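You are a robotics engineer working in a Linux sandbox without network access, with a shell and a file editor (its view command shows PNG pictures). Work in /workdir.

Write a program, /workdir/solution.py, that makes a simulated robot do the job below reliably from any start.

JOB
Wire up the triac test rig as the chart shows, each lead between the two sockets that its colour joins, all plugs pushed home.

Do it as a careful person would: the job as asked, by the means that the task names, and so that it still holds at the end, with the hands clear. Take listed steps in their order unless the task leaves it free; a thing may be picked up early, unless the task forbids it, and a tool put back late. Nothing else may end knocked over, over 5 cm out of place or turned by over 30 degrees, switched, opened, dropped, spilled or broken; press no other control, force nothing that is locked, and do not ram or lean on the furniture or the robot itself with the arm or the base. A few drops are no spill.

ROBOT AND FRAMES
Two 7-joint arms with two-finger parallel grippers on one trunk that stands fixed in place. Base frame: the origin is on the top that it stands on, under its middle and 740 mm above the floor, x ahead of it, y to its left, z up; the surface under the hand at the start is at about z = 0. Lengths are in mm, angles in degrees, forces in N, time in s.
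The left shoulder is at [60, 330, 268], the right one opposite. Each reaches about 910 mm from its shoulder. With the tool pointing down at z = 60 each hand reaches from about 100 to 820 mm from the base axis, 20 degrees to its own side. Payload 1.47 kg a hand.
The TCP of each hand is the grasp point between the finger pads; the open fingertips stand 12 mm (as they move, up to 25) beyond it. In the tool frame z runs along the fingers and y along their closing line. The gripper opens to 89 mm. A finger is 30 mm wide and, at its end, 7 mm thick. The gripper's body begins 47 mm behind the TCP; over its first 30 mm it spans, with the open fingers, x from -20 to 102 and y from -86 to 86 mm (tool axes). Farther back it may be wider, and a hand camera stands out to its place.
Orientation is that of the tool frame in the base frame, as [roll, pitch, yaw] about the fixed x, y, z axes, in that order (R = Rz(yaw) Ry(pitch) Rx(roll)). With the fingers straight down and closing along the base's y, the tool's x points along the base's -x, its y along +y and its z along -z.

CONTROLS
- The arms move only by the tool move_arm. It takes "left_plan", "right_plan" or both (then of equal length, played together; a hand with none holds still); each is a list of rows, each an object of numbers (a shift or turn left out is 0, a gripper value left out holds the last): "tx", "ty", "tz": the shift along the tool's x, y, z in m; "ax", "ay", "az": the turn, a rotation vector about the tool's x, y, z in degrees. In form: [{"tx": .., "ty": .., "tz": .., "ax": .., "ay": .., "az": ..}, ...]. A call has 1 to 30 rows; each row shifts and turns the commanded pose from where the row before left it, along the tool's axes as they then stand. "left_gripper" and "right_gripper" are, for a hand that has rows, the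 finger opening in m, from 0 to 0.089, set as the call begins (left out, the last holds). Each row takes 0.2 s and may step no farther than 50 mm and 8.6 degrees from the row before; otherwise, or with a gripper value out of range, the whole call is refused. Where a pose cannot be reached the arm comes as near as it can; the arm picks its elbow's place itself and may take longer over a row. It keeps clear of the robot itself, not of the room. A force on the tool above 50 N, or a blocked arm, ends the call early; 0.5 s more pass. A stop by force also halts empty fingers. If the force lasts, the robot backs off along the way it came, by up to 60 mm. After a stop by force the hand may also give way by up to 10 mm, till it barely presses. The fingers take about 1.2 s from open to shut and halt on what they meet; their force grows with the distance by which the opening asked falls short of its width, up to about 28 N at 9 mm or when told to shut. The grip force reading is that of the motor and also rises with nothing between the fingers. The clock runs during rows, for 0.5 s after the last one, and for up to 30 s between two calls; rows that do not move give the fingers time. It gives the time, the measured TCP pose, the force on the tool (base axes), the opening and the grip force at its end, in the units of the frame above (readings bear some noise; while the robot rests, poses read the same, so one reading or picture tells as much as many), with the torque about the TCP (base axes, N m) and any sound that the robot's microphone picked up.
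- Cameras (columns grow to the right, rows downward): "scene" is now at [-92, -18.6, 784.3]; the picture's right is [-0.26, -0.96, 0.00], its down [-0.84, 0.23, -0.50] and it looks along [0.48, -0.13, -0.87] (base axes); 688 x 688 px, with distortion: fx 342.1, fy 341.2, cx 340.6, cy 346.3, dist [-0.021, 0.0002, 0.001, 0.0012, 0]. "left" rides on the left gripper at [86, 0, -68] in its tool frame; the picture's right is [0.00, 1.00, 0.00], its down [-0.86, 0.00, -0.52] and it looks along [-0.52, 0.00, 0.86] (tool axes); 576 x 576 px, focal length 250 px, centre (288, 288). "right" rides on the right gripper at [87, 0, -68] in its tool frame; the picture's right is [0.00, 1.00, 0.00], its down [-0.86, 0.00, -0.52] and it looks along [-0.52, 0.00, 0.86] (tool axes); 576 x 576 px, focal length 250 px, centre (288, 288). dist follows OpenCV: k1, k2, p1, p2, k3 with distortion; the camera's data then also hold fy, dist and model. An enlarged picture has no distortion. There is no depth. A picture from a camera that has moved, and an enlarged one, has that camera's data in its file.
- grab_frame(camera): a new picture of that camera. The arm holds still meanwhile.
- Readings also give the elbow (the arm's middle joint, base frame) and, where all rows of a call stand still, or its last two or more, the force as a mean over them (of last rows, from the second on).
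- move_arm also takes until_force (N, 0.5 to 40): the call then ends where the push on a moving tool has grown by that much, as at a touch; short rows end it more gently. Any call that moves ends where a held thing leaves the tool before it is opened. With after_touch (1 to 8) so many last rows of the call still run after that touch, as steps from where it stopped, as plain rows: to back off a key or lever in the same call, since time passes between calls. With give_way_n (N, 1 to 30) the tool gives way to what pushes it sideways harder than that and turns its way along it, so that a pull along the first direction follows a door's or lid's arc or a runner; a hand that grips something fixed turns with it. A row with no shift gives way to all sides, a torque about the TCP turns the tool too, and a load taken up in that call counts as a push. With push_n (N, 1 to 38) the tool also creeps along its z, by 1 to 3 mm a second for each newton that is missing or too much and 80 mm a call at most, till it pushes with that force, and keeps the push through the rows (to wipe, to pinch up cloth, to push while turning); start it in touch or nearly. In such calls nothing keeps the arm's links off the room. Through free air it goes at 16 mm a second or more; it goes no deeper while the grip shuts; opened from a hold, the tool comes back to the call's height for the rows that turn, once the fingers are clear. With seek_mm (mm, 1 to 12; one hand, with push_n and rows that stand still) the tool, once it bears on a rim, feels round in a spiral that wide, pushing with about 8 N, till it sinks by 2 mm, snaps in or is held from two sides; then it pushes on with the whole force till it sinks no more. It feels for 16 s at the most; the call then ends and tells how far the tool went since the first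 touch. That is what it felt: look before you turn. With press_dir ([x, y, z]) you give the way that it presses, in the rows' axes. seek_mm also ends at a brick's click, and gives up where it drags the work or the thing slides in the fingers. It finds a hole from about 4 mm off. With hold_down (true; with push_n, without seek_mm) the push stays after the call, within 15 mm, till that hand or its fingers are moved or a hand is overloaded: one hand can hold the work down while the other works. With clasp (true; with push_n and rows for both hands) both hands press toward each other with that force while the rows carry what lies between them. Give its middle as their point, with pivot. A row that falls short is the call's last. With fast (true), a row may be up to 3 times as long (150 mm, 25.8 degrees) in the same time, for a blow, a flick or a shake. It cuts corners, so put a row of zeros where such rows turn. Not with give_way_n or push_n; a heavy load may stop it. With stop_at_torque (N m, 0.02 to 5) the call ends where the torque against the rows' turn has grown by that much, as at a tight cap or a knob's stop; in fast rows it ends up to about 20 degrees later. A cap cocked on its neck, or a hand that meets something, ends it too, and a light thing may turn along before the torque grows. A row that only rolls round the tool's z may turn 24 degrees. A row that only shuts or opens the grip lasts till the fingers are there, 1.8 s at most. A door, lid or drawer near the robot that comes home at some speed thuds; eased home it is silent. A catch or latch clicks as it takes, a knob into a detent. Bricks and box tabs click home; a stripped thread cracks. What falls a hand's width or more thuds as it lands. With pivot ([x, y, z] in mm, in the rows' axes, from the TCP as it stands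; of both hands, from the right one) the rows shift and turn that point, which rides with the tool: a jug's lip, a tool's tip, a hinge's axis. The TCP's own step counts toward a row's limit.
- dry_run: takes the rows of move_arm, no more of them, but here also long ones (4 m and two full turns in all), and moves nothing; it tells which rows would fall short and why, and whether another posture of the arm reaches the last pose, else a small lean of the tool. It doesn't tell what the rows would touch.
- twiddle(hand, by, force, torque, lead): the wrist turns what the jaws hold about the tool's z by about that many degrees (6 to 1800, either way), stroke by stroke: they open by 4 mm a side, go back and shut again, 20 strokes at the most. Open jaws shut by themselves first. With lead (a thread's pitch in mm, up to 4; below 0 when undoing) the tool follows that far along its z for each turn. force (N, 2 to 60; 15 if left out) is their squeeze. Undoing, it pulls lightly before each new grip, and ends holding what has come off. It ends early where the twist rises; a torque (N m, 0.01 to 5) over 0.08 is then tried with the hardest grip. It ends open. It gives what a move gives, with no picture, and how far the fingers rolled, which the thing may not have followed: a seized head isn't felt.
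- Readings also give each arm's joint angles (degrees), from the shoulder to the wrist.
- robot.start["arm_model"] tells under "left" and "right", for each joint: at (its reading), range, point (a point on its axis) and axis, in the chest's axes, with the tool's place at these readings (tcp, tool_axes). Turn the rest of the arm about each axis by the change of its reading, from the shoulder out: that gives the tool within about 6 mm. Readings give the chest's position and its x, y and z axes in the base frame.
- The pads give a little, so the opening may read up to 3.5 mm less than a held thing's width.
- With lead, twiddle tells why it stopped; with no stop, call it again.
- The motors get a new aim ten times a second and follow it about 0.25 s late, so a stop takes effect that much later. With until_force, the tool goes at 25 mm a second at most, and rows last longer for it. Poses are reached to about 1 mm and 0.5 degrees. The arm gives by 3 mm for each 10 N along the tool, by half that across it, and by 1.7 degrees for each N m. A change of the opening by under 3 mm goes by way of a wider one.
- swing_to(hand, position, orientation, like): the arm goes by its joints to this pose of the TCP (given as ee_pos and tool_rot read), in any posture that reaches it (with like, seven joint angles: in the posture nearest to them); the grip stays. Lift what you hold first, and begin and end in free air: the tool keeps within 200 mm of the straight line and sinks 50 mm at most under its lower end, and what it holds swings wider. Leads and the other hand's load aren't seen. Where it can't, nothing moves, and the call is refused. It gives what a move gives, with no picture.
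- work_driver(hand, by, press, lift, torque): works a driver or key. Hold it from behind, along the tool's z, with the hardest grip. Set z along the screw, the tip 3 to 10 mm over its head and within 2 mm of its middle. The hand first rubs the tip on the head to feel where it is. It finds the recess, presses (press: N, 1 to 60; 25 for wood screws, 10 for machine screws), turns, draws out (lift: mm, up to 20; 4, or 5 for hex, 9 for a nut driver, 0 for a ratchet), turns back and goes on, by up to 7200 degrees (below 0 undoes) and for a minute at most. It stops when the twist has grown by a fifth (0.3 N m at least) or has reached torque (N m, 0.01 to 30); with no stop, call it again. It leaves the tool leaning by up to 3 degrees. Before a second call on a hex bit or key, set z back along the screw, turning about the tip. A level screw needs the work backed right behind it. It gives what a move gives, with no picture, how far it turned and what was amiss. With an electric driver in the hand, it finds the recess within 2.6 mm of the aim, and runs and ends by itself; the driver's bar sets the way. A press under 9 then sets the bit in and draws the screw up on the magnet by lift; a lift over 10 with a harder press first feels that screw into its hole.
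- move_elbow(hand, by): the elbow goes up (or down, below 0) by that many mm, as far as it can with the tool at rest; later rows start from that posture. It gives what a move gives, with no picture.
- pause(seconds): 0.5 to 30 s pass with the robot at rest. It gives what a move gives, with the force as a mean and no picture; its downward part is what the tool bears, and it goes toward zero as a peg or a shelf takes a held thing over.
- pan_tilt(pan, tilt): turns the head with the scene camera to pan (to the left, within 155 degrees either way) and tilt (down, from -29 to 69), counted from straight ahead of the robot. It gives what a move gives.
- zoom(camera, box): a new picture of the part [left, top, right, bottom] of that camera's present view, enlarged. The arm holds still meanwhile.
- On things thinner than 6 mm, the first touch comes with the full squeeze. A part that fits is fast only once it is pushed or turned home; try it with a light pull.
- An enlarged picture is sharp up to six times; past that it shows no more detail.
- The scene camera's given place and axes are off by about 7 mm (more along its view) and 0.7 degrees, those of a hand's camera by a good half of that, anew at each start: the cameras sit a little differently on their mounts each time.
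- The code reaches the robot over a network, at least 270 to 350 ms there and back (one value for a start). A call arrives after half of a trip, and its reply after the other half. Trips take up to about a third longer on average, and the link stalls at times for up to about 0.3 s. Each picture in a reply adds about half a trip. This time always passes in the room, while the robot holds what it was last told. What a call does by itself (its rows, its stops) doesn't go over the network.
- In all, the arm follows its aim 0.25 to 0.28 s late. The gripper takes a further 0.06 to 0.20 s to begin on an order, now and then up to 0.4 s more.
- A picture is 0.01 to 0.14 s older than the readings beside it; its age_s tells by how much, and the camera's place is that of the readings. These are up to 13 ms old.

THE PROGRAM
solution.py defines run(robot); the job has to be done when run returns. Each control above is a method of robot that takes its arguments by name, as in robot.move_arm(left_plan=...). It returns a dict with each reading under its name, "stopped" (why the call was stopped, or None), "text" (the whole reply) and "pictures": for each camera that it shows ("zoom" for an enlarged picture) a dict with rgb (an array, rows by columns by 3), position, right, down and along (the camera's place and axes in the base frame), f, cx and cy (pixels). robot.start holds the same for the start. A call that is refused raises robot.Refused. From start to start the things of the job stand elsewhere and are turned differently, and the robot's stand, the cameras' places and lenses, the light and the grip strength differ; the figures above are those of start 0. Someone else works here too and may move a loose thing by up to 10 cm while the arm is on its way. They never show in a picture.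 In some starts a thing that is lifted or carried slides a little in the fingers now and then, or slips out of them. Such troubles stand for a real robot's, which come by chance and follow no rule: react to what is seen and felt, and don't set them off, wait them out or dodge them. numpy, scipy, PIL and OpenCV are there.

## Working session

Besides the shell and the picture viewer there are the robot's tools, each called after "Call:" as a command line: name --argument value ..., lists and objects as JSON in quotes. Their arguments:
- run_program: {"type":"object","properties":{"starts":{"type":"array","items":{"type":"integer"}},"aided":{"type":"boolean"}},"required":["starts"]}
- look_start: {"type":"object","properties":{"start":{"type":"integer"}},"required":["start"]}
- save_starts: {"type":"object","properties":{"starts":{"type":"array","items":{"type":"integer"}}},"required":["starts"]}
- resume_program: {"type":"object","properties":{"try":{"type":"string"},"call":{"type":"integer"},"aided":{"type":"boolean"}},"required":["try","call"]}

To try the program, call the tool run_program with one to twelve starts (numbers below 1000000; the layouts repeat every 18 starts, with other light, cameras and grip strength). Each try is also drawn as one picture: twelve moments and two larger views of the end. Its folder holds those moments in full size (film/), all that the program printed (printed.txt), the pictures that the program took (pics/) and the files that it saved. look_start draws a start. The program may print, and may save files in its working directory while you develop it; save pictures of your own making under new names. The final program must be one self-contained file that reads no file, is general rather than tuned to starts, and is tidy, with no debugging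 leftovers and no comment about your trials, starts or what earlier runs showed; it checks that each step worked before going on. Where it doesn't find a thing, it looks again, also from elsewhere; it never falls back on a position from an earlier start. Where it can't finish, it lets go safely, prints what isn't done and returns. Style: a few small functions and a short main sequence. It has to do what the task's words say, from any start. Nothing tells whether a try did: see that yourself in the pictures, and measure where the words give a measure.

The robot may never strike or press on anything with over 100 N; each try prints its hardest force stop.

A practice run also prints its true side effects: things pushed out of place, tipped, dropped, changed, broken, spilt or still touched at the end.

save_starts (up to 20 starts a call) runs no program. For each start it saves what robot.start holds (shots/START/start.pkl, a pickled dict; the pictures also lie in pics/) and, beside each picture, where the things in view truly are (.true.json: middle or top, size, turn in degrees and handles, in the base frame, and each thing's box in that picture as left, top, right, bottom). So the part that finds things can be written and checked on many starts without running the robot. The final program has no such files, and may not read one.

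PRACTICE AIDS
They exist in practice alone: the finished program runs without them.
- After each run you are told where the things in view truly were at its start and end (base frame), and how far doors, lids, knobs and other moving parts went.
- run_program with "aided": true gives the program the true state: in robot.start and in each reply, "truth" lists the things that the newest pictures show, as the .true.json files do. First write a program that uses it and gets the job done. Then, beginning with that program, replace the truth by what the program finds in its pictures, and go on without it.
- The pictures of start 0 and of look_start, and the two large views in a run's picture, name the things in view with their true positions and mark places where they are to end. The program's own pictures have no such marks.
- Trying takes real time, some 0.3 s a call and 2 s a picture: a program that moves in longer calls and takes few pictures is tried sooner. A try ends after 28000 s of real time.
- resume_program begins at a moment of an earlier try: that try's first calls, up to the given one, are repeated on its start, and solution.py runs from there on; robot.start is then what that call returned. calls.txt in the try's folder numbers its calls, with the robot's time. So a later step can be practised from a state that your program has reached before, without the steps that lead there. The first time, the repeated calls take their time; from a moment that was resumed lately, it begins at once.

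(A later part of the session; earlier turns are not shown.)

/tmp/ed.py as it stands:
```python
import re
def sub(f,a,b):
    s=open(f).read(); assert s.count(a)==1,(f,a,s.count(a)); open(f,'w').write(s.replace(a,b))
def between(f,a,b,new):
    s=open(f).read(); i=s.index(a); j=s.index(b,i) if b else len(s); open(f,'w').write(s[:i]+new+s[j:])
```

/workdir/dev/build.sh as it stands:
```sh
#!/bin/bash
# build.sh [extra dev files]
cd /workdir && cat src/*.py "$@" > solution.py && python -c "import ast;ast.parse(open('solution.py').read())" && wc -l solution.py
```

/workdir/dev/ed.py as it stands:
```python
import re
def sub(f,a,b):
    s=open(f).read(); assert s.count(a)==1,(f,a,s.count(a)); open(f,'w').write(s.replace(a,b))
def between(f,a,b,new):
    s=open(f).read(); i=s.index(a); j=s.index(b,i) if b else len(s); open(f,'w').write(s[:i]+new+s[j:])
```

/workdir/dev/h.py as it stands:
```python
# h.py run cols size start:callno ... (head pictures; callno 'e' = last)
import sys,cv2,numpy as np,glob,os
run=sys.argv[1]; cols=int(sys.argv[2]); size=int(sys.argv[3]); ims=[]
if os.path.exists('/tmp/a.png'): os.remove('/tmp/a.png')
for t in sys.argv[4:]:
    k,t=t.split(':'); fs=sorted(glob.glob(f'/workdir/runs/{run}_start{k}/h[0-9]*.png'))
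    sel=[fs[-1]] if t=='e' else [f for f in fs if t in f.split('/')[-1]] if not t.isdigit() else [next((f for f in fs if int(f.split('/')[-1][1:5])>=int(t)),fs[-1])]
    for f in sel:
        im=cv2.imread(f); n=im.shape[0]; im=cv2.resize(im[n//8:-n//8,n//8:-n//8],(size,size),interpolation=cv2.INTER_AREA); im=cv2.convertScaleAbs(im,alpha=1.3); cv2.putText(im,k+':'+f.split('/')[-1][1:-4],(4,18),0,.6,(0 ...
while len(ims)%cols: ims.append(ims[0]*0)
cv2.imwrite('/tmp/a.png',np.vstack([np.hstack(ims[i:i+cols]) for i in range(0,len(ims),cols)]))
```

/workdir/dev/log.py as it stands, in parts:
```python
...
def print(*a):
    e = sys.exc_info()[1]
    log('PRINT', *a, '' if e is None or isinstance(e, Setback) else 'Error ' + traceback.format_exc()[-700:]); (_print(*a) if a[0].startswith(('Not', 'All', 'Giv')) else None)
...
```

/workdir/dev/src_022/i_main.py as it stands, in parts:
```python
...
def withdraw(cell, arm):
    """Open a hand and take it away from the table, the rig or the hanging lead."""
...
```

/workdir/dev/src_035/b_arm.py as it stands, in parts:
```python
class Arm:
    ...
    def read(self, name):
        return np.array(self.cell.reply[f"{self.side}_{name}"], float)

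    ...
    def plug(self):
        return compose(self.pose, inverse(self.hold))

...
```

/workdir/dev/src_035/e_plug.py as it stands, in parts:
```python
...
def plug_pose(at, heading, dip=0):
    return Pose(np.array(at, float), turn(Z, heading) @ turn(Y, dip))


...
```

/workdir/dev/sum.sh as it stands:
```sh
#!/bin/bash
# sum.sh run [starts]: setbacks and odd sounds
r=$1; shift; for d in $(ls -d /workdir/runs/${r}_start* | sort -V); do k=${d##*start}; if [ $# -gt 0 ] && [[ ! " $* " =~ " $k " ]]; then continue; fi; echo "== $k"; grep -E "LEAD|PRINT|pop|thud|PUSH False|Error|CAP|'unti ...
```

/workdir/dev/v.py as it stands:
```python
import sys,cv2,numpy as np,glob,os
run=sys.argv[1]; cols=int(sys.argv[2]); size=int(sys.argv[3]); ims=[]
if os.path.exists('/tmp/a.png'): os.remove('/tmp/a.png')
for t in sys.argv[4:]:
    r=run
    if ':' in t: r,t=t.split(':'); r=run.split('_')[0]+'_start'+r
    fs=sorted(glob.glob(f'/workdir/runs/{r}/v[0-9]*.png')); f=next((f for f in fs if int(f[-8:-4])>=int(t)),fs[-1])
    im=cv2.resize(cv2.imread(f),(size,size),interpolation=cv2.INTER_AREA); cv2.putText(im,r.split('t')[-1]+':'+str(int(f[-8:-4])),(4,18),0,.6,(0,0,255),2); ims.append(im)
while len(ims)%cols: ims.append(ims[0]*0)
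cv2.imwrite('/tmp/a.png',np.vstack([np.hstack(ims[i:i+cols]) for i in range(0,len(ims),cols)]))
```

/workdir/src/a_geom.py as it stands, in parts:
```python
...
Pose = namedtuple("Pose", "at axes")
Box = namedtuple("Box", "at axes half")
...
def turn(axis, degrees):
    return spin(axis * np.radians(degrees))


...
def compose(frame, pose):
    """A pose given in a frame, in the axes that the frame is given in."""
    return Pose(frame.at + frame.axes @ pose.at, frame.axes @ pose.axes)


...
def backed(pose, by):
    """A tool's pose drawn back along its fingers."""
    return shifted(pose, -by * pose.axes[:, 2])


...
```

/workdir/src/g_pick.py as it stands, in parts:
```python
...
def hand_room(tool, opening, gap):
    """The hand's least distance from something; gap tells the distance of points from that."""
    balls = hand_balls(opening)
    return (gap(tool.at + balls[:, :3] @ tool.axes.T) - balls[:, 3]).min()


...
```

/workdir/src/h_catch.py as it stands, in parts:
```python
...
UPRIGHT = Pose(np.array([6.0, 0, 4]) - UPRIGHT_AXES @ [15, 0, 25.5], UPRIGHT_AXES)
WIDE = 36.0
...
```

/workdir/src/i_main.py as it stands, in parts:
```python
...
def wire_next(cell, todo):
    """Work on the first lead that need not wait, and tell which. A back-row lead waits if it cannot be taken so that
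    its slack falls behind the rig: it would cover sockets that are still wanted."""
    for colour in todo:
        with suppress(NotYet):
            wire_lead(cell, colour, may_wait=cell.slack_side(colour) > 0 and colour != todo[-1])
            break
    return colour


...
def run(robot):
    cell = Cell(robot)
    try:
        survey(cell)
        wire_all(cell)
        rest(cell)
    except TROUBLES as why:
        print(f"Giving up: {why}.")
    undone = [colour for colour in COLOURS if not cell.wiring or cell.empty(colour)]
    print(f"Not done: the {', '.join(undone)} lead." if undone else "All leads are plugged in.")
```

```bash
cd /workdir; cat > /tmp/e2.py <<'E'
exec(open('/tmp/ed.py').read())
f='src/h_catch.py'
between(f,'    cable = [Box','    toward = ','''    cable = np.r_[np.linspace(-36 * plug.axes[:, 0], 60 * Z, 15), np.linspace(60 * Z, 240 * Z, 45)] + plug.at
    gap = partial(ball_gaps, middles=cable, radius=2)
    room = min(hand_room(backed(compose(plug, UPRIGHT), back), WIDE, gap) for back in (0, 15, 30))
''')
f='src/a_geom.py'
s=open(f).read()+'''

def ball_gaps(points, middles, radius):
    """Signed distance of each point to the nearest ball."""
    return np.linalg.norm(points[:, None] - middles, axis=-1).min(1) - radius
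'''
open(f,'w').write(s)
E
python /tmp/e2.py; python - <<'E'
exec(open('/workdir/dev/lib.py').read())
class A: outward=75
def old(arm, plug):
    cable = Box(plug.at - plug.axes[:, 0] * [10, 10, 0] + 150 * Z, np.eye(3), np.array([2, 2, 90]))
    room = hand_room(compose(plug, UPRIGHT), WIDE, partial(gaps, boxes=[cable])); return room
def new(arm, plug):
    cable = np.r_[np.linspace(-36 * plug.axes[:, 0], 60 * Z, 15), np.linspace(60 * Z, 240 * Z, 45)] + plug.at
    gap = partial(ball_gaps, middles=cable, radius=2)
    return min(hand_room(backed(compose(plug, UPRIGHT), back), WIDE, gap) for back in (0, 15, 30))
for tilt in (0,10,20,25,30,35,40,47,60):
    o=[]
    for az in (0,25,45,65,90,115,135,180):
        p=plug_pose([0,0,200],0,90); p=Pose(p.at,turn(turn(Z,az)@Y,tilt)@p.axes); o.append('%5.0f/%3.0f'%(old(A,p),new(A,p)))
    print(tilt,*o)
E
grep -h " plan " runs/025*/log.txt runs/031*/log.txt | awk '{print $5, int($NF/10)*10}' | sort | uniq -c
```

```text
0     8/  8     8/  8     8/  8     8/  8     8/  8     8/  8     8/  8     8/  8
10    27/ 16    24/ 15    22/ 15    19/ 14    14/ 12     6/  7    -1/  0   -12/-13
20    31/ 16    26/ 15    22/ 13    17/ 11    11/  7     7/  3     0/ -2   -13/-19
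25    33/ 16    27/ 15    22/ 13    17/ 10     9/  4     3/ -1    -4/ -7   -13/-13
30    35/ 16    28/ 15    22/ 12    17/  8     7/  3    -0/ -4    -8/ -8   -16/-21
35    37/ 16    30/ 15    23/ 12    17/  7     7/  1    -3/ -7    -9/-13   -24/-29
40    39/ 16    31/ 14    24/ 11    17/  6     6/ -0    -5/ -9   -11/-15   -28/-22
47    40/ 16    32/ 14    25/ 10    19/  5     7/ -2    -9/-10    -8/-12   -17/-12
60    41/ 16    33/ 13    27/  8    22/  3    11/ -4    -6/ -6    -3/ -7   -10/-14
      1 -60 0
      2 -90 0
      4 30 0
      1 60 0
      1 90 30
    151 None 0
     66 None 10
```

```bash
cd /workdir; dev/build.sh dev/log.py; python -c "
import solution"
```

```text
1734 solution.py
```

Call:
run_program --starts '[108,119,120,123]' --aided true

```text
start 108: the program ran to its end; ended at 1361 s after 623 calls; force stops 0; side effects: none; picture: runs/036_start108/film.png
truly, at the start (base frame, mm): black lead middle [484.0, 129.0, 3.0]; black plug middle [386.0, 146.0, 6.0], turned -89.0 degrees; black plug middle [386.0, 108.0, 6.0], turned -89.0 degrees; blue lead middle [303.0, 0.0, 3.0]; blue plug middle [205.0, 19.0, 6.0], turned -90.0 degrees; blue plug middle [205.0, -19.0, 6.0], turned -90.0 degrees; green lead middle [405.0, 26.0, 3.0]; green plug middle [308.0, 50.0, 6.0], turned -93.0 degrees; green plug middle [307.0, 12.0, 6.0], turned -93.0 degrees; red lead middle [291.0, -301.0, 3.0]; red plug middle [193.0, -276.0, 6.0], turned -89.0 degrees; red plug middle [194.0, -314.0, 6.0], turned -89.0 degrees; yellow lead middle [351.0, -400.0, 4.0]; yellow plug middle [251.0, -392.0, 6.0], turned -85.0 degrees; yellow plug middle [258.0, -430.0, 6.0], turned -84.0 degrees; purple lead middle [346.0, -447.0, 4.0]
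truly, at the end (base frame, mm): black lead middle [338.0, -118.0, 104.0]; black plug middle [345.0, -213.0, 58.0], turned 15.0 degrees; black plug middle [409.0, -55.0, 58.0], turned 173.0 degrees; blue lead middle [291.0, -92.0, 70.0]; blue plug middle [339.0, -137.0, 58.0], turned 16.0 degrees; blue plug middle [334.0, -61.0, 58.0], turned 174.0 degrees; green lead middle [288.0, -131.0, 102.0]; green plug middle [342.0, -175.0, 58.0], turned 16.0 degrees; green plug middle [337.0, -99.0, 58.0], turned 173.0 degrees; red lead middle [462.0, -145.0, 74.0]; red plug middle [411.0, -93.0, 58.0], turned -163.0 degrees; red plug middle [420.0, -207.0, 58.0], turned -7.0 degrees; yellow lead middle [435.0, -192.0, 148.0]; yellow plug middle [414.0, -131.0, 58.0], turned -77.0 degrees; yellow plug middle [423.0, -245.0, 58.0], turned -95.0 degrees; purple lead middle [342.0, -182.0, 115.0]
All leads are plugged in.

start 119: the program ran to its end; ended at 1537 s after 675 calls; force stops 0; side effects: none; picture: runs/036_start119/film.png
truly, at the start (base frame, mm): black lead middle [243.0, 96.0, 3.0]; black plug middle [145.0, 112.0, 6.0], turned -88.0 degrees; black plug middle [146.0, 74.0, 6.0], turned -88.0 degrees; blue lead middle [388.0, 144.0, 3.0]; blue plug middle [293.0, 171.0, 6.0], turned -95.0 degrees; blue plug middle [290.0, 133.0, 6.0], turned -95.0 degrees; green lead middle [269.0, 43.0, 3.0]; green plug middle [181.0, 19.0, 6.0], turned -78.0 degrees; green plug middle [188.0, -18.0, 6.0], turned -78.0 degrees; red lead middle [251.0, -252.0, 3.0]; red plug middle [176.0, -183.0, 6.0], turned -110.0 degrees; red plug middle [164.0, -219.0, 6.0], turned -110.0 degrees; yellow lead middle [288.0, -349.0, 4.0]; yellow plug middle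 [208.0, -289.0, 6.0], turned -114.0 degrees; yellow plug middle [191.0, -325.0, 6.0], turned -117.0 degrees; purple lead middle [313.0, -354.0, 4.0]
truly, at the end (base frame, mm): black lead middle [303.0, -69.0, 94.0]; black plug middle [302.0, -162.0, 58.0], turned 9.0 degrees; black plug middle [382.0, -13.0, 58.0], turned 168.0 degrees; blue lead middle [250.0, -44.0, 72.0]; blue plug middle [304.0, -86.0, 58.0], turned 12.0 degrees; blue plug middle [307.0, -10.0, 58.0], turned 167.0 degrees; green lead middle [258.0, -87.0, 88.0]; green plug middle [303.0, -124.0, 58.0], turned 30.0 degrees; green plug middle [305.0, -48.0, 58.0], turned 167.0 degrees; red lead middle [340.0, -106.0, 117.0]; red plug middle [377.0, -164.0, 58.0], turned -12.0 degrees; red plug middle [380.0, -51.0, 58.0], turned -172.0 degrees; yellow lead middle [420.0, -148.0, 73.0]; yellow plug middle [379.0, -89.0, 58.0], turned -171.0 degrees; yellow plug middle [376.0, -203.0, 58.0], turned 79.0 degrees; purple lead middle [302.0, -132.0, 116.0]
All leads are plugged in.

start 120: the program ran to its end; ended at 1420 s after 642 calls; force stops 0; side effects: none; picture: runs/036_start120/film.png
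truly, at the start (base frame, mm): black lead middle [308.0, 187.0, 3.0]; black plug middle [214.0, 220.0, 6.0], turned -99.0 degrees; black plug middle [209.0, 182.0, 6.0], turned -99.0 degrees; blue lead middle [236.0, 110.0, 4.0]; blue plug middle [137.0, 111.0, 6.0], turned -78.0 degrees; blue plug middle [145.0, 74.0, 6.0], turned -78.0 degrees; green lead middle [313.0, 96.0, 3.0]; green plug middle [214.0, 91.0, 6.0], turned -77.0 degrees; green plug middle [222.0, 54.0, 6.0], turned -77.0 degrees; red lead middle [373.0, -281.0, 3.0]; red plug middle [275.0, -264.0, 6.0], turned -89.0 degrees; red plug middle [276.0, -302.0, 6.0], turned -89.0 degrees; yellow lead middle [248.0, -315.0, 5.0]; yellow plug middle [155.0, -274.0, 6.0], turned -83.0 degrees; purple lead middle [270.0, -356.0, 3.0]; triac test rig middle [328.0, -102.0, 30.0], turned -88.0 degrees
truly, at the end (base frame, mm): black lead middle [285.0, -69.0, 108.0]; black plug middle [289.0, -161.0, 58.0], turned 12.0 degrees; black plug middle [360.0, -6.0, 58.0], turned 170.0 degrees; blue lead middle [231.0, -41.0, 93.0]; blue plug middle [287.0, -85.0, 58.0], turned 13.0 degrees; blue plug middle [285.0, -9.0, 58.0], turned 170.0 degrees; green lead middle [233.0, -86.0, 105.0]; green plug middle [288.0, -123.0, 58.0], turned 13.0 degrees; green plug middle [286.0, -47.0, 58.0], turned 170.0 degrees; red lead middle [414.0, -103.0, 115.0]; red plug middle [361.0, -44.0, 58.0], turned -95.0 degrees; red plug middle [364.0, -158.0, 58.0], turned 1.0 degrees; yellow lead middle [410.0, -144.0, 70.0]; yellow plug middle [362.0, -82.0, 58.0], turned -168.0 degrees; yellow plug middle [365.0, -196.0, 58.0], turned -19.0 degrees; purple lead middle [288.0, -129.0, 111.0]
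All leads are plugged in.

start 123: the program ran to its end; ended at 1326 s after 616 calls; force stops 0; side effects: none; picture: runs/036_start123/film.png
truly, at the start (base frame, mm): black lead middle [416.0, 56.0, 3.0]; black plug middle [322.0, 88.0, 6.0], turned -98.0 degrees; black plug middle [317.0, 50.0, 6.0], turned -98.0 degrees; blue lead middle [311.0, 32.0, 5.0]; blue plug middle [217.0, 58.0, 6.0], turned -97.0 degrees; blue plug middle [212.0, 20.0, 6.0], turned -97.0 degrees; green lead middle [350.0, -17.0, 3.0]; green plug middle [261.0, -62.0, 6.0], turned -52.0 degrees; green plug middle [285.0, -92.0, 6.0], turned -52.0 degrees; red lead middle [252.0, -317.0, 3.0]; red plug middle [163.0, -363.0, 6.0], turned -51.0 degrees; red plug middle [187.0, -393.0, 6.0], turned -51.0 degrees; yellow lead middle [230.0, -421.0, 3.0]; yellow plug middle [143.0, -470.0, 6.0], turned -50.0 degrees; yellow plug middle [167.0, -499.0, 6.0], turned -50.0 degrees; purple lead middle [219.0, -609.0, 3.0]
truly, at the end (base frame, mm): black lead middle [326.0, -221.0, 107.0]; black plug middle [322.0, -314.0, 58.0], turned 6.0 degrees; black plug middle [406.0, -167.0, 58.0], turned 166.0 degrees; blue lead middle [278.0, -191.0, 81.0]; blue plug middle [326.0, -238.0, 58.0], turned 7.0 degrees; blue plug middle [331.0, -162.0, 58.0], turned 165.0 degrees; green lead middle [273.0, -234.0, 102.0]; green plug middle [324.0, -276.0, 58.0], turned 7.0 degrees; green plug middle [329.0, -200.0, 58.0], turned 166.0 degrees; red lead middle [451.0, -251.0, 86.0]; red plug middle [404.0, -204.0, 58.0], turned -73.0 degrees; red plug middle [396.0, -318.0, 58.0], turned -15.0 degrees; yellow lead middle [451.0, -296.0, 96.0]; yellow plug middle [401.0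, -242.0, 58.0], turned -93.0 degrees; yellow plug middle [394.0, -356.0, 58.0], turned -34.0 degrees; purple lead middle [322.0, -288.0, 121.0]
All leads are plugged in.
```

```bash
cd /workdir; dev/sum.sh 036; grep -h CHECK runs/036*/log.txt | cut -c1-260; python dev/h.py 036 2 760 108:check 119:check 120:check 123:check
```

```text
== 108
42 RED; 127 YELLOW; 144 BLUE; 228 YELLOW; 238 GREEN; 330 YELLOW; 340 BLACK; 424 YELLOW; 436 PURPLE; 522 YELLOW; 623 PRINT All leads are plugged in.
== 119
46 RED; 55 YELLOW; 63 BLUE; 145 RED; 155 YELLOW; 163 GREEN; 178 the fingers met something on their way to the plug.; 274 RED; 284 YELLOW; 293 BLACK; 373 @pull_up pop; 385 RED; 395 YELLOW; 404 PURPLE; 486 RED; 496 YELLOW; 579 RED; 675 PRINT All leads are plugged in.
== 120
42 RED; 51 YELLOW; 68 refused x2; 145 RED; 192 no plug is seen hanging.; 205 the plug is not seen to hang still.; 255 BLUE; 339 GREEN; 427 BLACK; 511 PURPLE; 609 @pull_up pop; 642 PRINT All leads are plugged in.
== 123
40 RED; 68 the plug is not seen to hang still.; 144 YELLOW; 181 the plug does not sit square in the fingers.; 253 BLUE; 339 GREEN; 423 BLACK; 505 PURPLE; 534 the plug is not seen to hang still.; 616 PRINT All leads are plugged in.
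[623 1361] CHECK 12 red 1.00|0.0 red 1.00|0.0 yel 1.00|0.0 yel 1.00|0.0 gre 0.79|0.0 gre 1.00|0.0 blu 1.00|0.0 blu 1.00|0.0 pur 1.00|None pur 1.00|None bla 1.00|0.0 bla 1.00|0.0
[674 1535] CHECK 12 red 1.00|0.0 red 1.00|0.0 yel 1.00|0.0 yel 1.00|0.0 gre 1.00|0.0 gre 0.93|0.0 blu 1.00|0.0 blu 1.00|0.0 pur 1.00|None pur 1.00|None bla 1.00|0.0 bla 0.94|0.0
[642 1419] CHECK 12 red 1.00|0.0 red 1.00|0.0 yel 1.00|0.0 yel 1.00|0.0 gre 1.00|0.0 gre 0.83|0.0 blu 1.00|0.0 blu 1.00|0.0 pur 1.00|None pur 1.00|None bla 1.00|0.0 bla 1.00|0.0
[616 1326] CHECK 12 red 1.00|0.0 red 1.00|0.0 yel 1.00|0.0 yel 1.00|0.0 gre 0.78|0.0 gre 1.00|0.0 blu 1.00|0.0 blu 1.00|0.0 pur 1.00|None pur 1.00|None bla 1.00|0.0 bla 1.00|0.0
```

View /tmp/a.png

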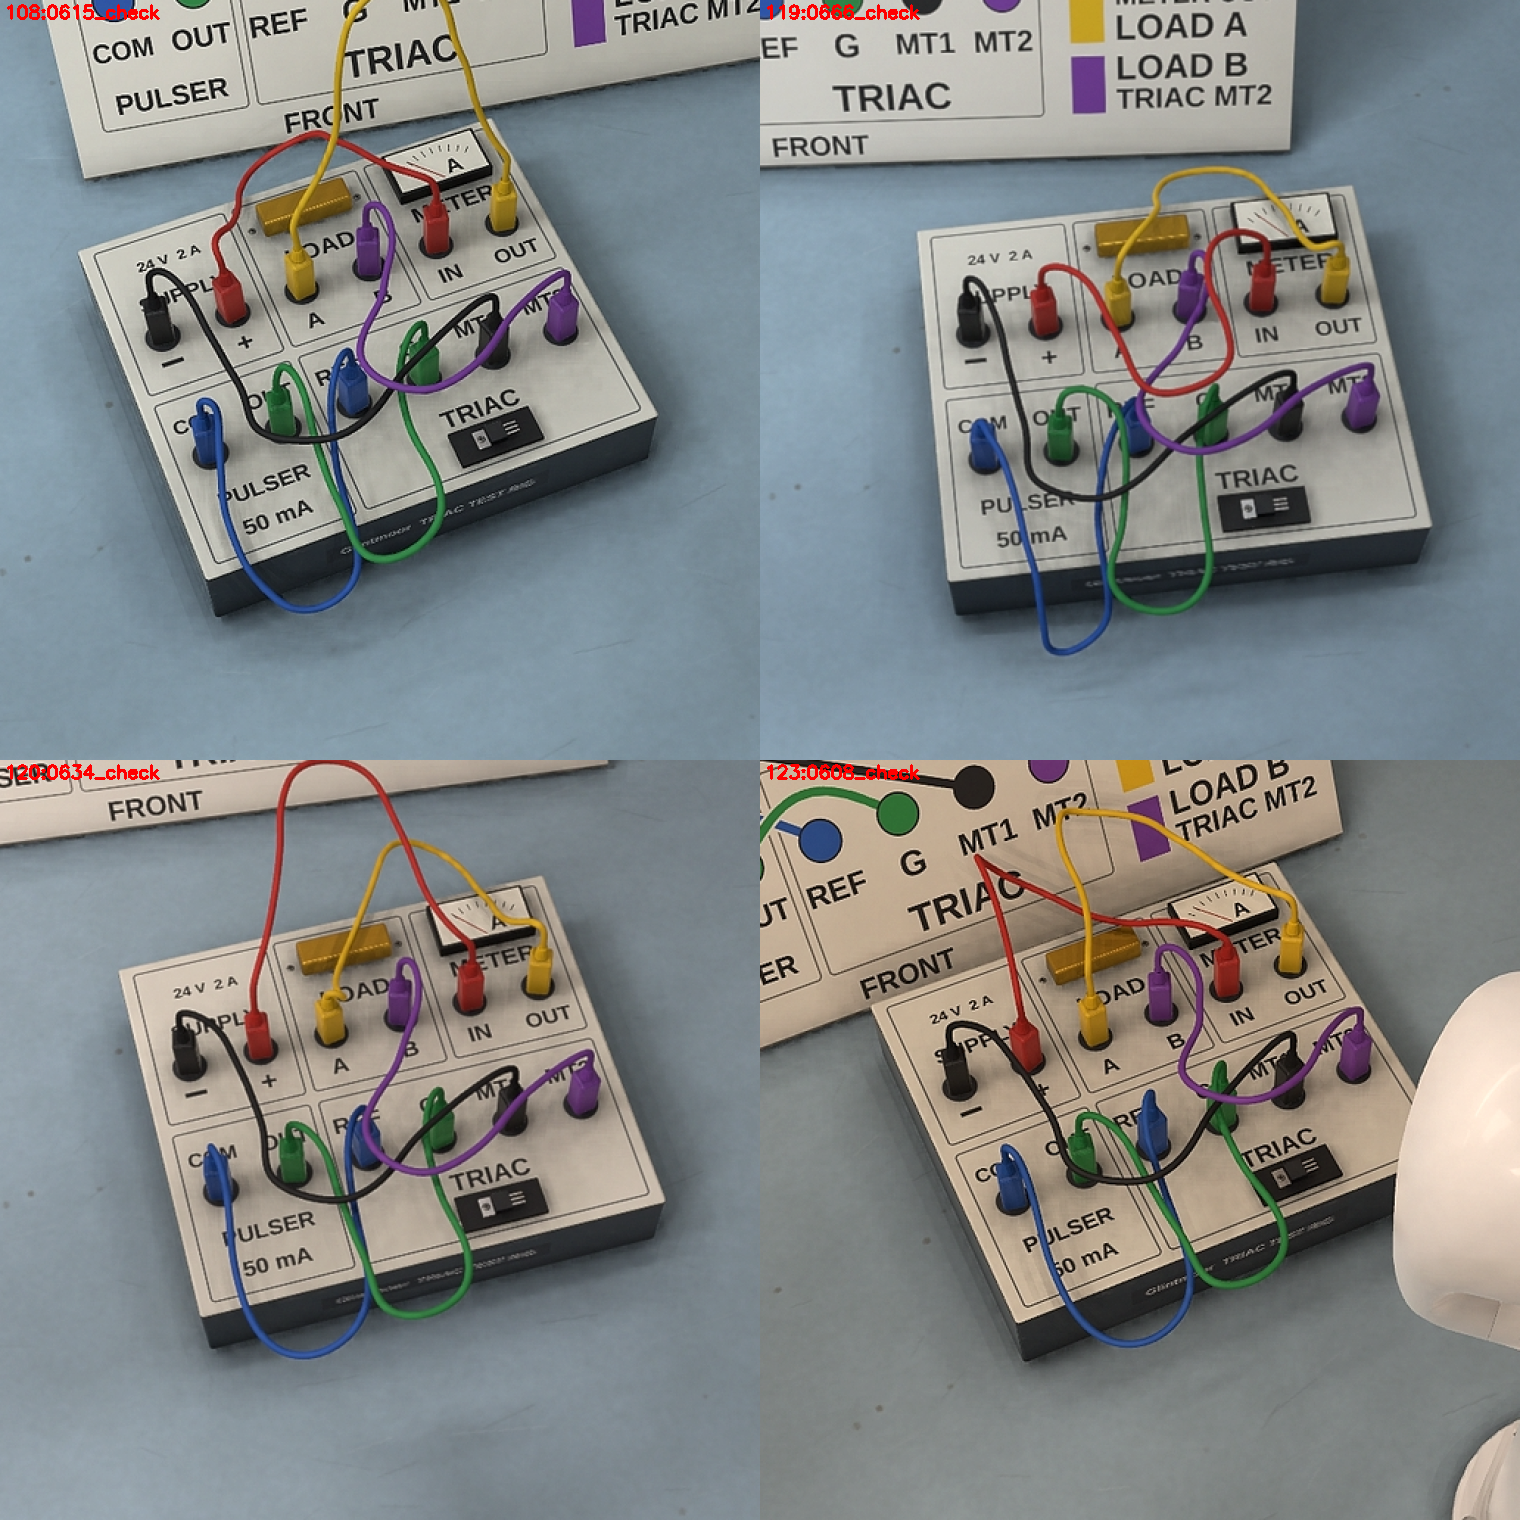

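```bash
cd /workdir; nproc; uptime; ps aux --sort=-%cpu | head -5 | cut -c1-150; grep -B8 -A14 "PULLUP" runs/036_start119/log.txt runs/036_start120/log.txt | grep -E "press |PUSH|PULLUP|INHAND|pin out|snap|pop" | cut -d- -f2- | cut -c1-170; grep -h -B1 "hang still" runs/036*/log.txt | cut -c1-200; grep -h "PUSH True" runs/036*/log.txt | sed -E 's/.*True \[([^]]*)\].*/\1/' | awk '{print $3}' | sort -n | uniq -c | awk '{printf "%s:%s ", $2,$1}'
```

```text
2
 13:25:16 up  1:28,  0 users,  load average: 0.44, 0.20, 0.16
USER       PID %CPU %MEM    VSZ   RSS TTY      STAT START   TIME COMMAND
root         1  0.8  0.3  65488 13160 ?        S<Ll 11:56   0:42 /process_api --firecracker-init --addr 0.0.0.0:2024 --max-ws-buffer-size 32768 --bloc
root       443  0.4  0.0      0     0 ?        I    11:56   0:23 [kdamond.0]
root      4077  0.0  0.0      0     0 ?        I    13:24   0:00 [kworker/1:2-virtio_vsock]
[361 810]     press 16 from [-0.2 -0.7 11.5] by [  0.2  -0.1 -11.5] F [-0.7 -0.6  0.4]
[361 810]   PUSH True [-0.2 -0.9  0. ] F [-0.7 -0.6  0.4] open 11.6
[363 811]   INHAND over right err [ 1.2 -0.1 -0.4] tilt 0/2 yaw 9/9 open 11.9 21.8 F [-0.3  1.1  0.2]
[366 816]     touch [0. 7. 0.] pin out by -1.2
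[368 821]     @_pr move_ {'push_n': 16, 'give_way_n': 2}  ['heard: snap']
[369 822]     press 16 from [ 0.4 -0.  14. ] by [ -0.8  -0.3 -12.7] F [-0.2  0.5  0.9]
runs/036_start119/log.txt:[369 822]   PULLUP right
[373 827]     @pull_up move_ {'give_way_n': 2, 'until_force': 30}  ['heard: pop']
[378 837]     touch [ -0. -13.  -0.] pin out by 0.1
[380 841]     @_pr move_ {'push_n': 16, 'give_way_n': 2}  ['heard: snap']
[381 842]     press 16 from [ 0.  -0.2 11. ] by [ -0.2  -0.2 -11. ] F [-0.1  0.4 -0.1]
[381 842]   PUSH True [-0.2 -0.3  0. ] F [-0.1  0.4 -0.1] open 11.9
[575 1278]   INHAND over left no truth open 12.0 27.5 F [-0.3 -0.6 -0.4]
[578 1283]     touch [0. 7. 0.] pin out by -2.0
[581 1288]     press 16 from [ 0.5  0.3 14. ] by [  0.4  -0.3 -12.4] F [ 0.  -1.6  0. ]
runs/036_start120/log.txt:[581 1288]   PULLUP left
[590 1303]     touch [ -0. -13.  -0.] pin out by -0.1
[593 1308]     press 16 from [ 0.6  0.7 10.7] by [ 0.1 -0.5 -9.2] F [ 0.8 -0.3  0.7]
runs/036_start120/log.txt:[593 1308]   PULLUP left
[602 1322]     touch [ 0.  0. 13.] pin out by 3.8
[604 1327]     @_pr move_ {'push_n': 16, 'give_way_n': 2}  ['heard: snap']
[605 1328]     press 16 from [0.7 0.6 9. ] by [  0.1  -0.5 -11.7] F [ 0.5 -0.5  0.9]
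runs/036_start120/log.txt:[605 1328]   PULLUP left
[609 1333]     @pull_up move_ {'give_way_n': 2, 'until_force': 30}  ['heard: pop']
[614 1343]     touch [ 0. 13.  0.] pin out by -3.7
[616 1347]     @_pr move_ {'push_n': 16, 'give_way_n': 2}  ['heard: snap']
[617 1348]     press 16 from [ 0.9  0.2 13.5] by [ -0.1   0.3 -13.1] F [ 0.7 -1.   0.7]
[617 1348]   PUSH True [0.8 0.5 0.4] F [ 0.7 -1.   0.7] open 12.0
[619 1349]   INHAND over right err [-0.8  0.3  0.1] tilt 0/0 yaw 12/12 open 12.1 27.7 F [-0.3 -0.3  0.3]
[622 1354]     touch [0. 7. 0.] pin out by 0.9
[625 1365]     press 9 from [ 0.5 -0.4 14.2] by [ -0.5  -1.6 -10.8] F [-0.4  0.4  0.1]
[626 1368]     @_pr move_ {'push_n': 16, 'give_way_n': 2}  ['heard: snap']
[205 423]   hanging [437. -32. 228.] h251 [0.4, 0.24, 0.0] ['0199', '0202', '0205'] no truth
[205 423] PRINT The red lead: the plug is not seen to hang still. 
--
[68 147]   hanging [399.  -5. 222.] h47 [0.72, 0.61, 0.0] ['0062', '0065', '0068'] no truth
[68 147] PRINT The red lead: the plug is not seen to hang still. 
--
[534 1152]   hanging [433. -12. 213.] h44 [0.55, 0.47, 0.0] ['0528', '0531', '0534'] no truth
[534 1152] PRINT The purple lead: the plug is not seen to hang still. 
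-0.8:1 -0.6:4 -0.5:4 -0.4:4 -0.3:11 -0.2:15 -0.1:2 -0.:2 0.:3 0.1:1 0.4:1 
```

```bash
cd /workdir; for s in 108 119 120 123; do ls -l --time-style=full-iso runs/036_start$s/state_* | awk '{print $7, $9}' | sed -E 's/\.[0-9]+ .*state_/ /' | tr '\n' ' '; echo; done; ls runs/036_start108/pics | wc -l; awk '{print $4}' runs/036_start108/calls.txt | sort | uniq -c; ls runs/036_start108/pics | head -20; grep -h refused -i runs/036_start120/log.txt | cut -c1-260
```

```text
12:43:45 0042_survey.pkl 12:48:34 0127_lead.pkl 12:55:40 0228_lead.pkl 13:01:54 0330_lead.pkl 13:07:32 0424_lead.pkl 13:13:44 0522_lead.pkl 13:21:01 0612_lead.pkl 
12:43:52 0046_survey.pkl 12:49:25 0145_lead.pkl 12:58:48 0274_lead.pkl 13:04:24 0385_lead.pkl 13:10:16 0486_lead.pkl 13:16:29 0579_lead.pkl 13:22:25 0663_lead.pkl 
12:43:50 0042_survey.pkl 12:49:03 0145_lead.pkl 12:58:14 0255_lead.pkl 13:02:46 0339_lead.pkl 13:07:56 0427_lead.pkl 13:13:10 0511_lead.pkl 13:22:58 0631_lead.pkl 
12:43:44 0040_survey.pkl 12:49:13 0144_lead.pkl 12:57:03 0253_lead.pkl 13:01:53 0339_lead.pkl 13:07:04 0423_lead.pkl 13:11:53 0505_lead.pkl 13:18:36 0605_lead.pkl 
288
    366 move_arm
    116 swing_to
    141 zoom
000_left.json
000_left.png
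000_right.json
000_right.png
000_scene.json
000_scene.png
005_zoom.json
005_zoom.png
008_zoom.json
008_zoom.png
012_zoom.json
012_zoom.png
016_zoom.json
016_zoom.png
019_zoom.json
019_zoom.png
023_zoom.json
023_zoom.png
027_zoom.json
027_zoom.png
[68 145] REFUSED swing_to swing_to was refused: it found no way there; nothing moved
[69 145] REFUSED swing_to swing_to was refused: it found no way there; nothing moved
```

```bash
cd /workdir; python dev/v.py 036_start120 4 380 189 199 202 205 123:62 123:65 123:68 123:75 123:528 123:531 123:534 123:541; grep -A3 "hang still" runs/036*/log.txt | grep hanging | cut -c1-200; grep -B4 "met something on their way to" runs/036_start119/log.txt | cut -c1-220
```

```text
runs/036_start120/log.txt-[218 444]   hanging [413.  -7. 208.] h227 [0.92, 0.87, 0.94] ['0212', '0215', '0218'] err [-1.4 -0.9  0.5] tilt 21/21 yaw 48/50
runs/036_start123/log.txt-[82 174]   hanging [410. -38. 199.] h128 [0.96, 0.89, 0.84] ['0076', '0079', '0082'] err [ 0.9 -0.3  1. ] tilt 5/5 yaw 38/39
runs/036_start123/log.txt-[548 1180]   hanging [408.  -7. 213.] h99 [0.95, 0.81, 0.95] ['0542', '0545', '0548'] no truth
[170 373]   plug green [193. -17.   6.] h193 crowd 0.00 exp 1.00 ['0167', '0170'] err [-1.5  0.3  0. ] tilt 90/90 yaw 13/12
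[173 380]   PICK 0.1s left 53 ('[193. -17.   6.] h193', 'toolz', [0.0, 0.0, -1.0], 'shift 0 open 26', 'q', array([ 81.,  -9., -12., 147.,  -2.,  42., -96.]))
[177 386]     @take move_ {'until_force': 5} row 3 (left hand): the force on the too [] ('l', array([196., -20.,  35.]), array([2.7, 0.3, 2.8]))
[178 387]   gripped 26.0 0.5 F [1.  0.2 1.1] match [0.96] moved [0.2 0.4 0. ] err [-1.8 -0.1  0. ] tilt 90/90 yaw 12/12
[178 387] PRINT The green lead: the fingers met something on their way to the plug. 
```

View /tmp/a.png

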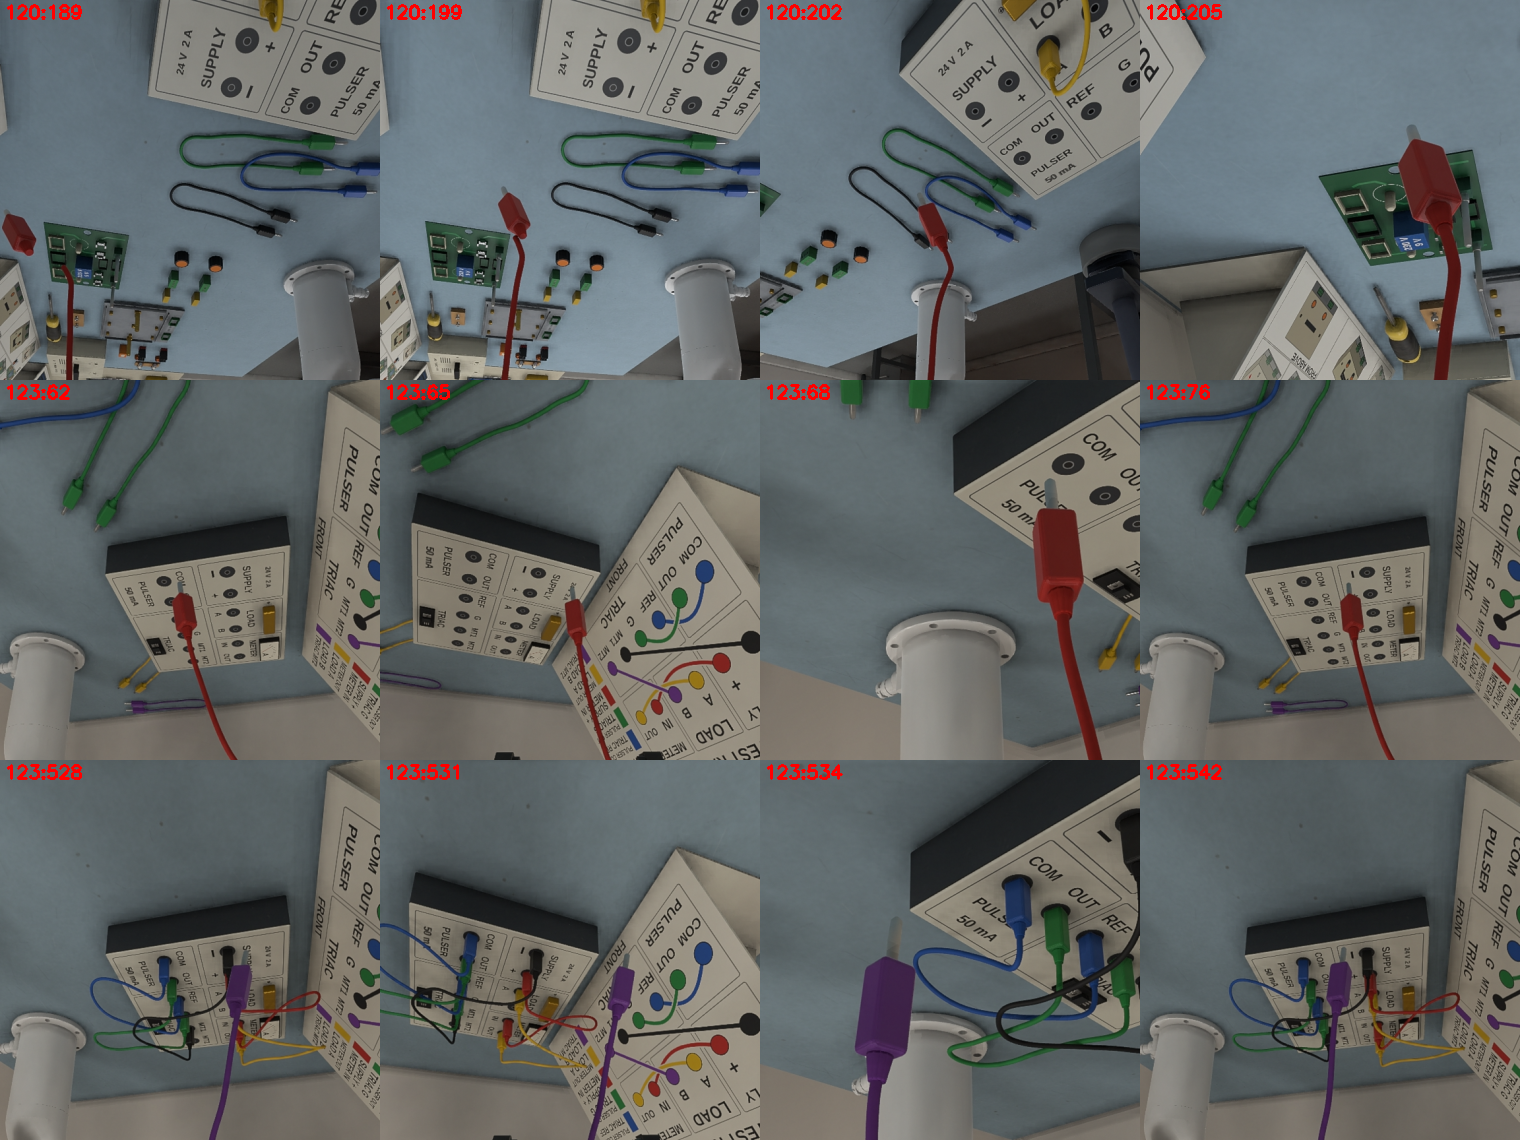

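```bash
cd /workdir; cat > /tmp/e3.py <<'E'
exec(open('/tmp/ed.py').read())
f='src/i_main.py'
sub(f,'''        print(f"Giving up: {why}.")
''','''        print(f"Giving up: {why}.")
        for arm in cell.arms:
            withdraw(cell, arm)
''')
sub(f,'''    """Work on the first lead that need not wait, and tell which. A back-row lead waits if it cannot be taken so that
    its slack falls behind the rig: it would cover sockets that are still wanted."""''','''    """Work on the first lead that need not wait, and tell which.

    A back-row lead waits unless it can be taken so that its slack falls behind the rig, off the other sockets."""''')
E
python /tmp/e3.py; dev/build.sh; python - <<'E'
import ast,re,collections
s=open('/workdir/solution.py').read(); t=ast.parse(s)
names=collections.Counter(re.findall(r'[A-Za-z_]\w*',s))
defs=[n.name for n in ast.walk(t) if isinstance(n,(ast.FunctionDef,ast.ClassDef))]
defs+=[a.asname or a.name for n in ast.walk(t) if isinstance(n,(ast.Import,ast.ImportFrom)) for a in n.names]
defs+=[x.id for n in t.body if isinstance(n,ast.Assign) for tg in n.targets for x in ast.walk(tg) if isinstance(x,ast.Name)]
print('unused',[d for d in defs if names[d]<2])
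import builtins
for fn in ast.walk(t):
    if isinstance(fn,ast.FunctionDef):
        st={x.id for x in ast.walk(fn) if isinstance(x,ast.Name) and isinstance(x.ctx,ast.Store)}|{a.arg for a in ast.walk(fn) if isinstance(a,ast.arg)}
        ld={x.id for x in ast.walk(fn) if isinstance(x,ast.Name) and isinstance(x.ctx,ast.Load)}
        u=st-ld-{'_','self'}; und=ld-st-set(defs)-set(dir(builtins))
        if u or und: print(fn.name,'unused',u,'undef',und)
print('long',[i+1 for i,l in enumerate(s.split('\n')) if len(l)>124], max(fn.end_lineno-fn.lineno for fn in ast.walk(t) if isinstance(fn,ast.FunctionDef)))
print(re.findall(r'open\(|pickle|truth|imwrite',s))
E
cp solution.py dev/final_037.py; cp -r src dev/src_037; df -h /workdir | tail -1
```

```text
1602 solution.py
unused ['run']
wire_lead unused set() undef {'why'}
run unused set() undef {'why'}
call unused set() undef {'why'}
moved unused set() undef {'rig'}
misses unused set() undef {'sightings', 'seen', 'rig_known'}
gap unused set() undef {'distances'}
posed unused set() undef {'chosen'}
misses unused set() undef {'soft', 'self'}
long [] 19
[]
/dev/vda        252G  7.2G   75G   9% /
```

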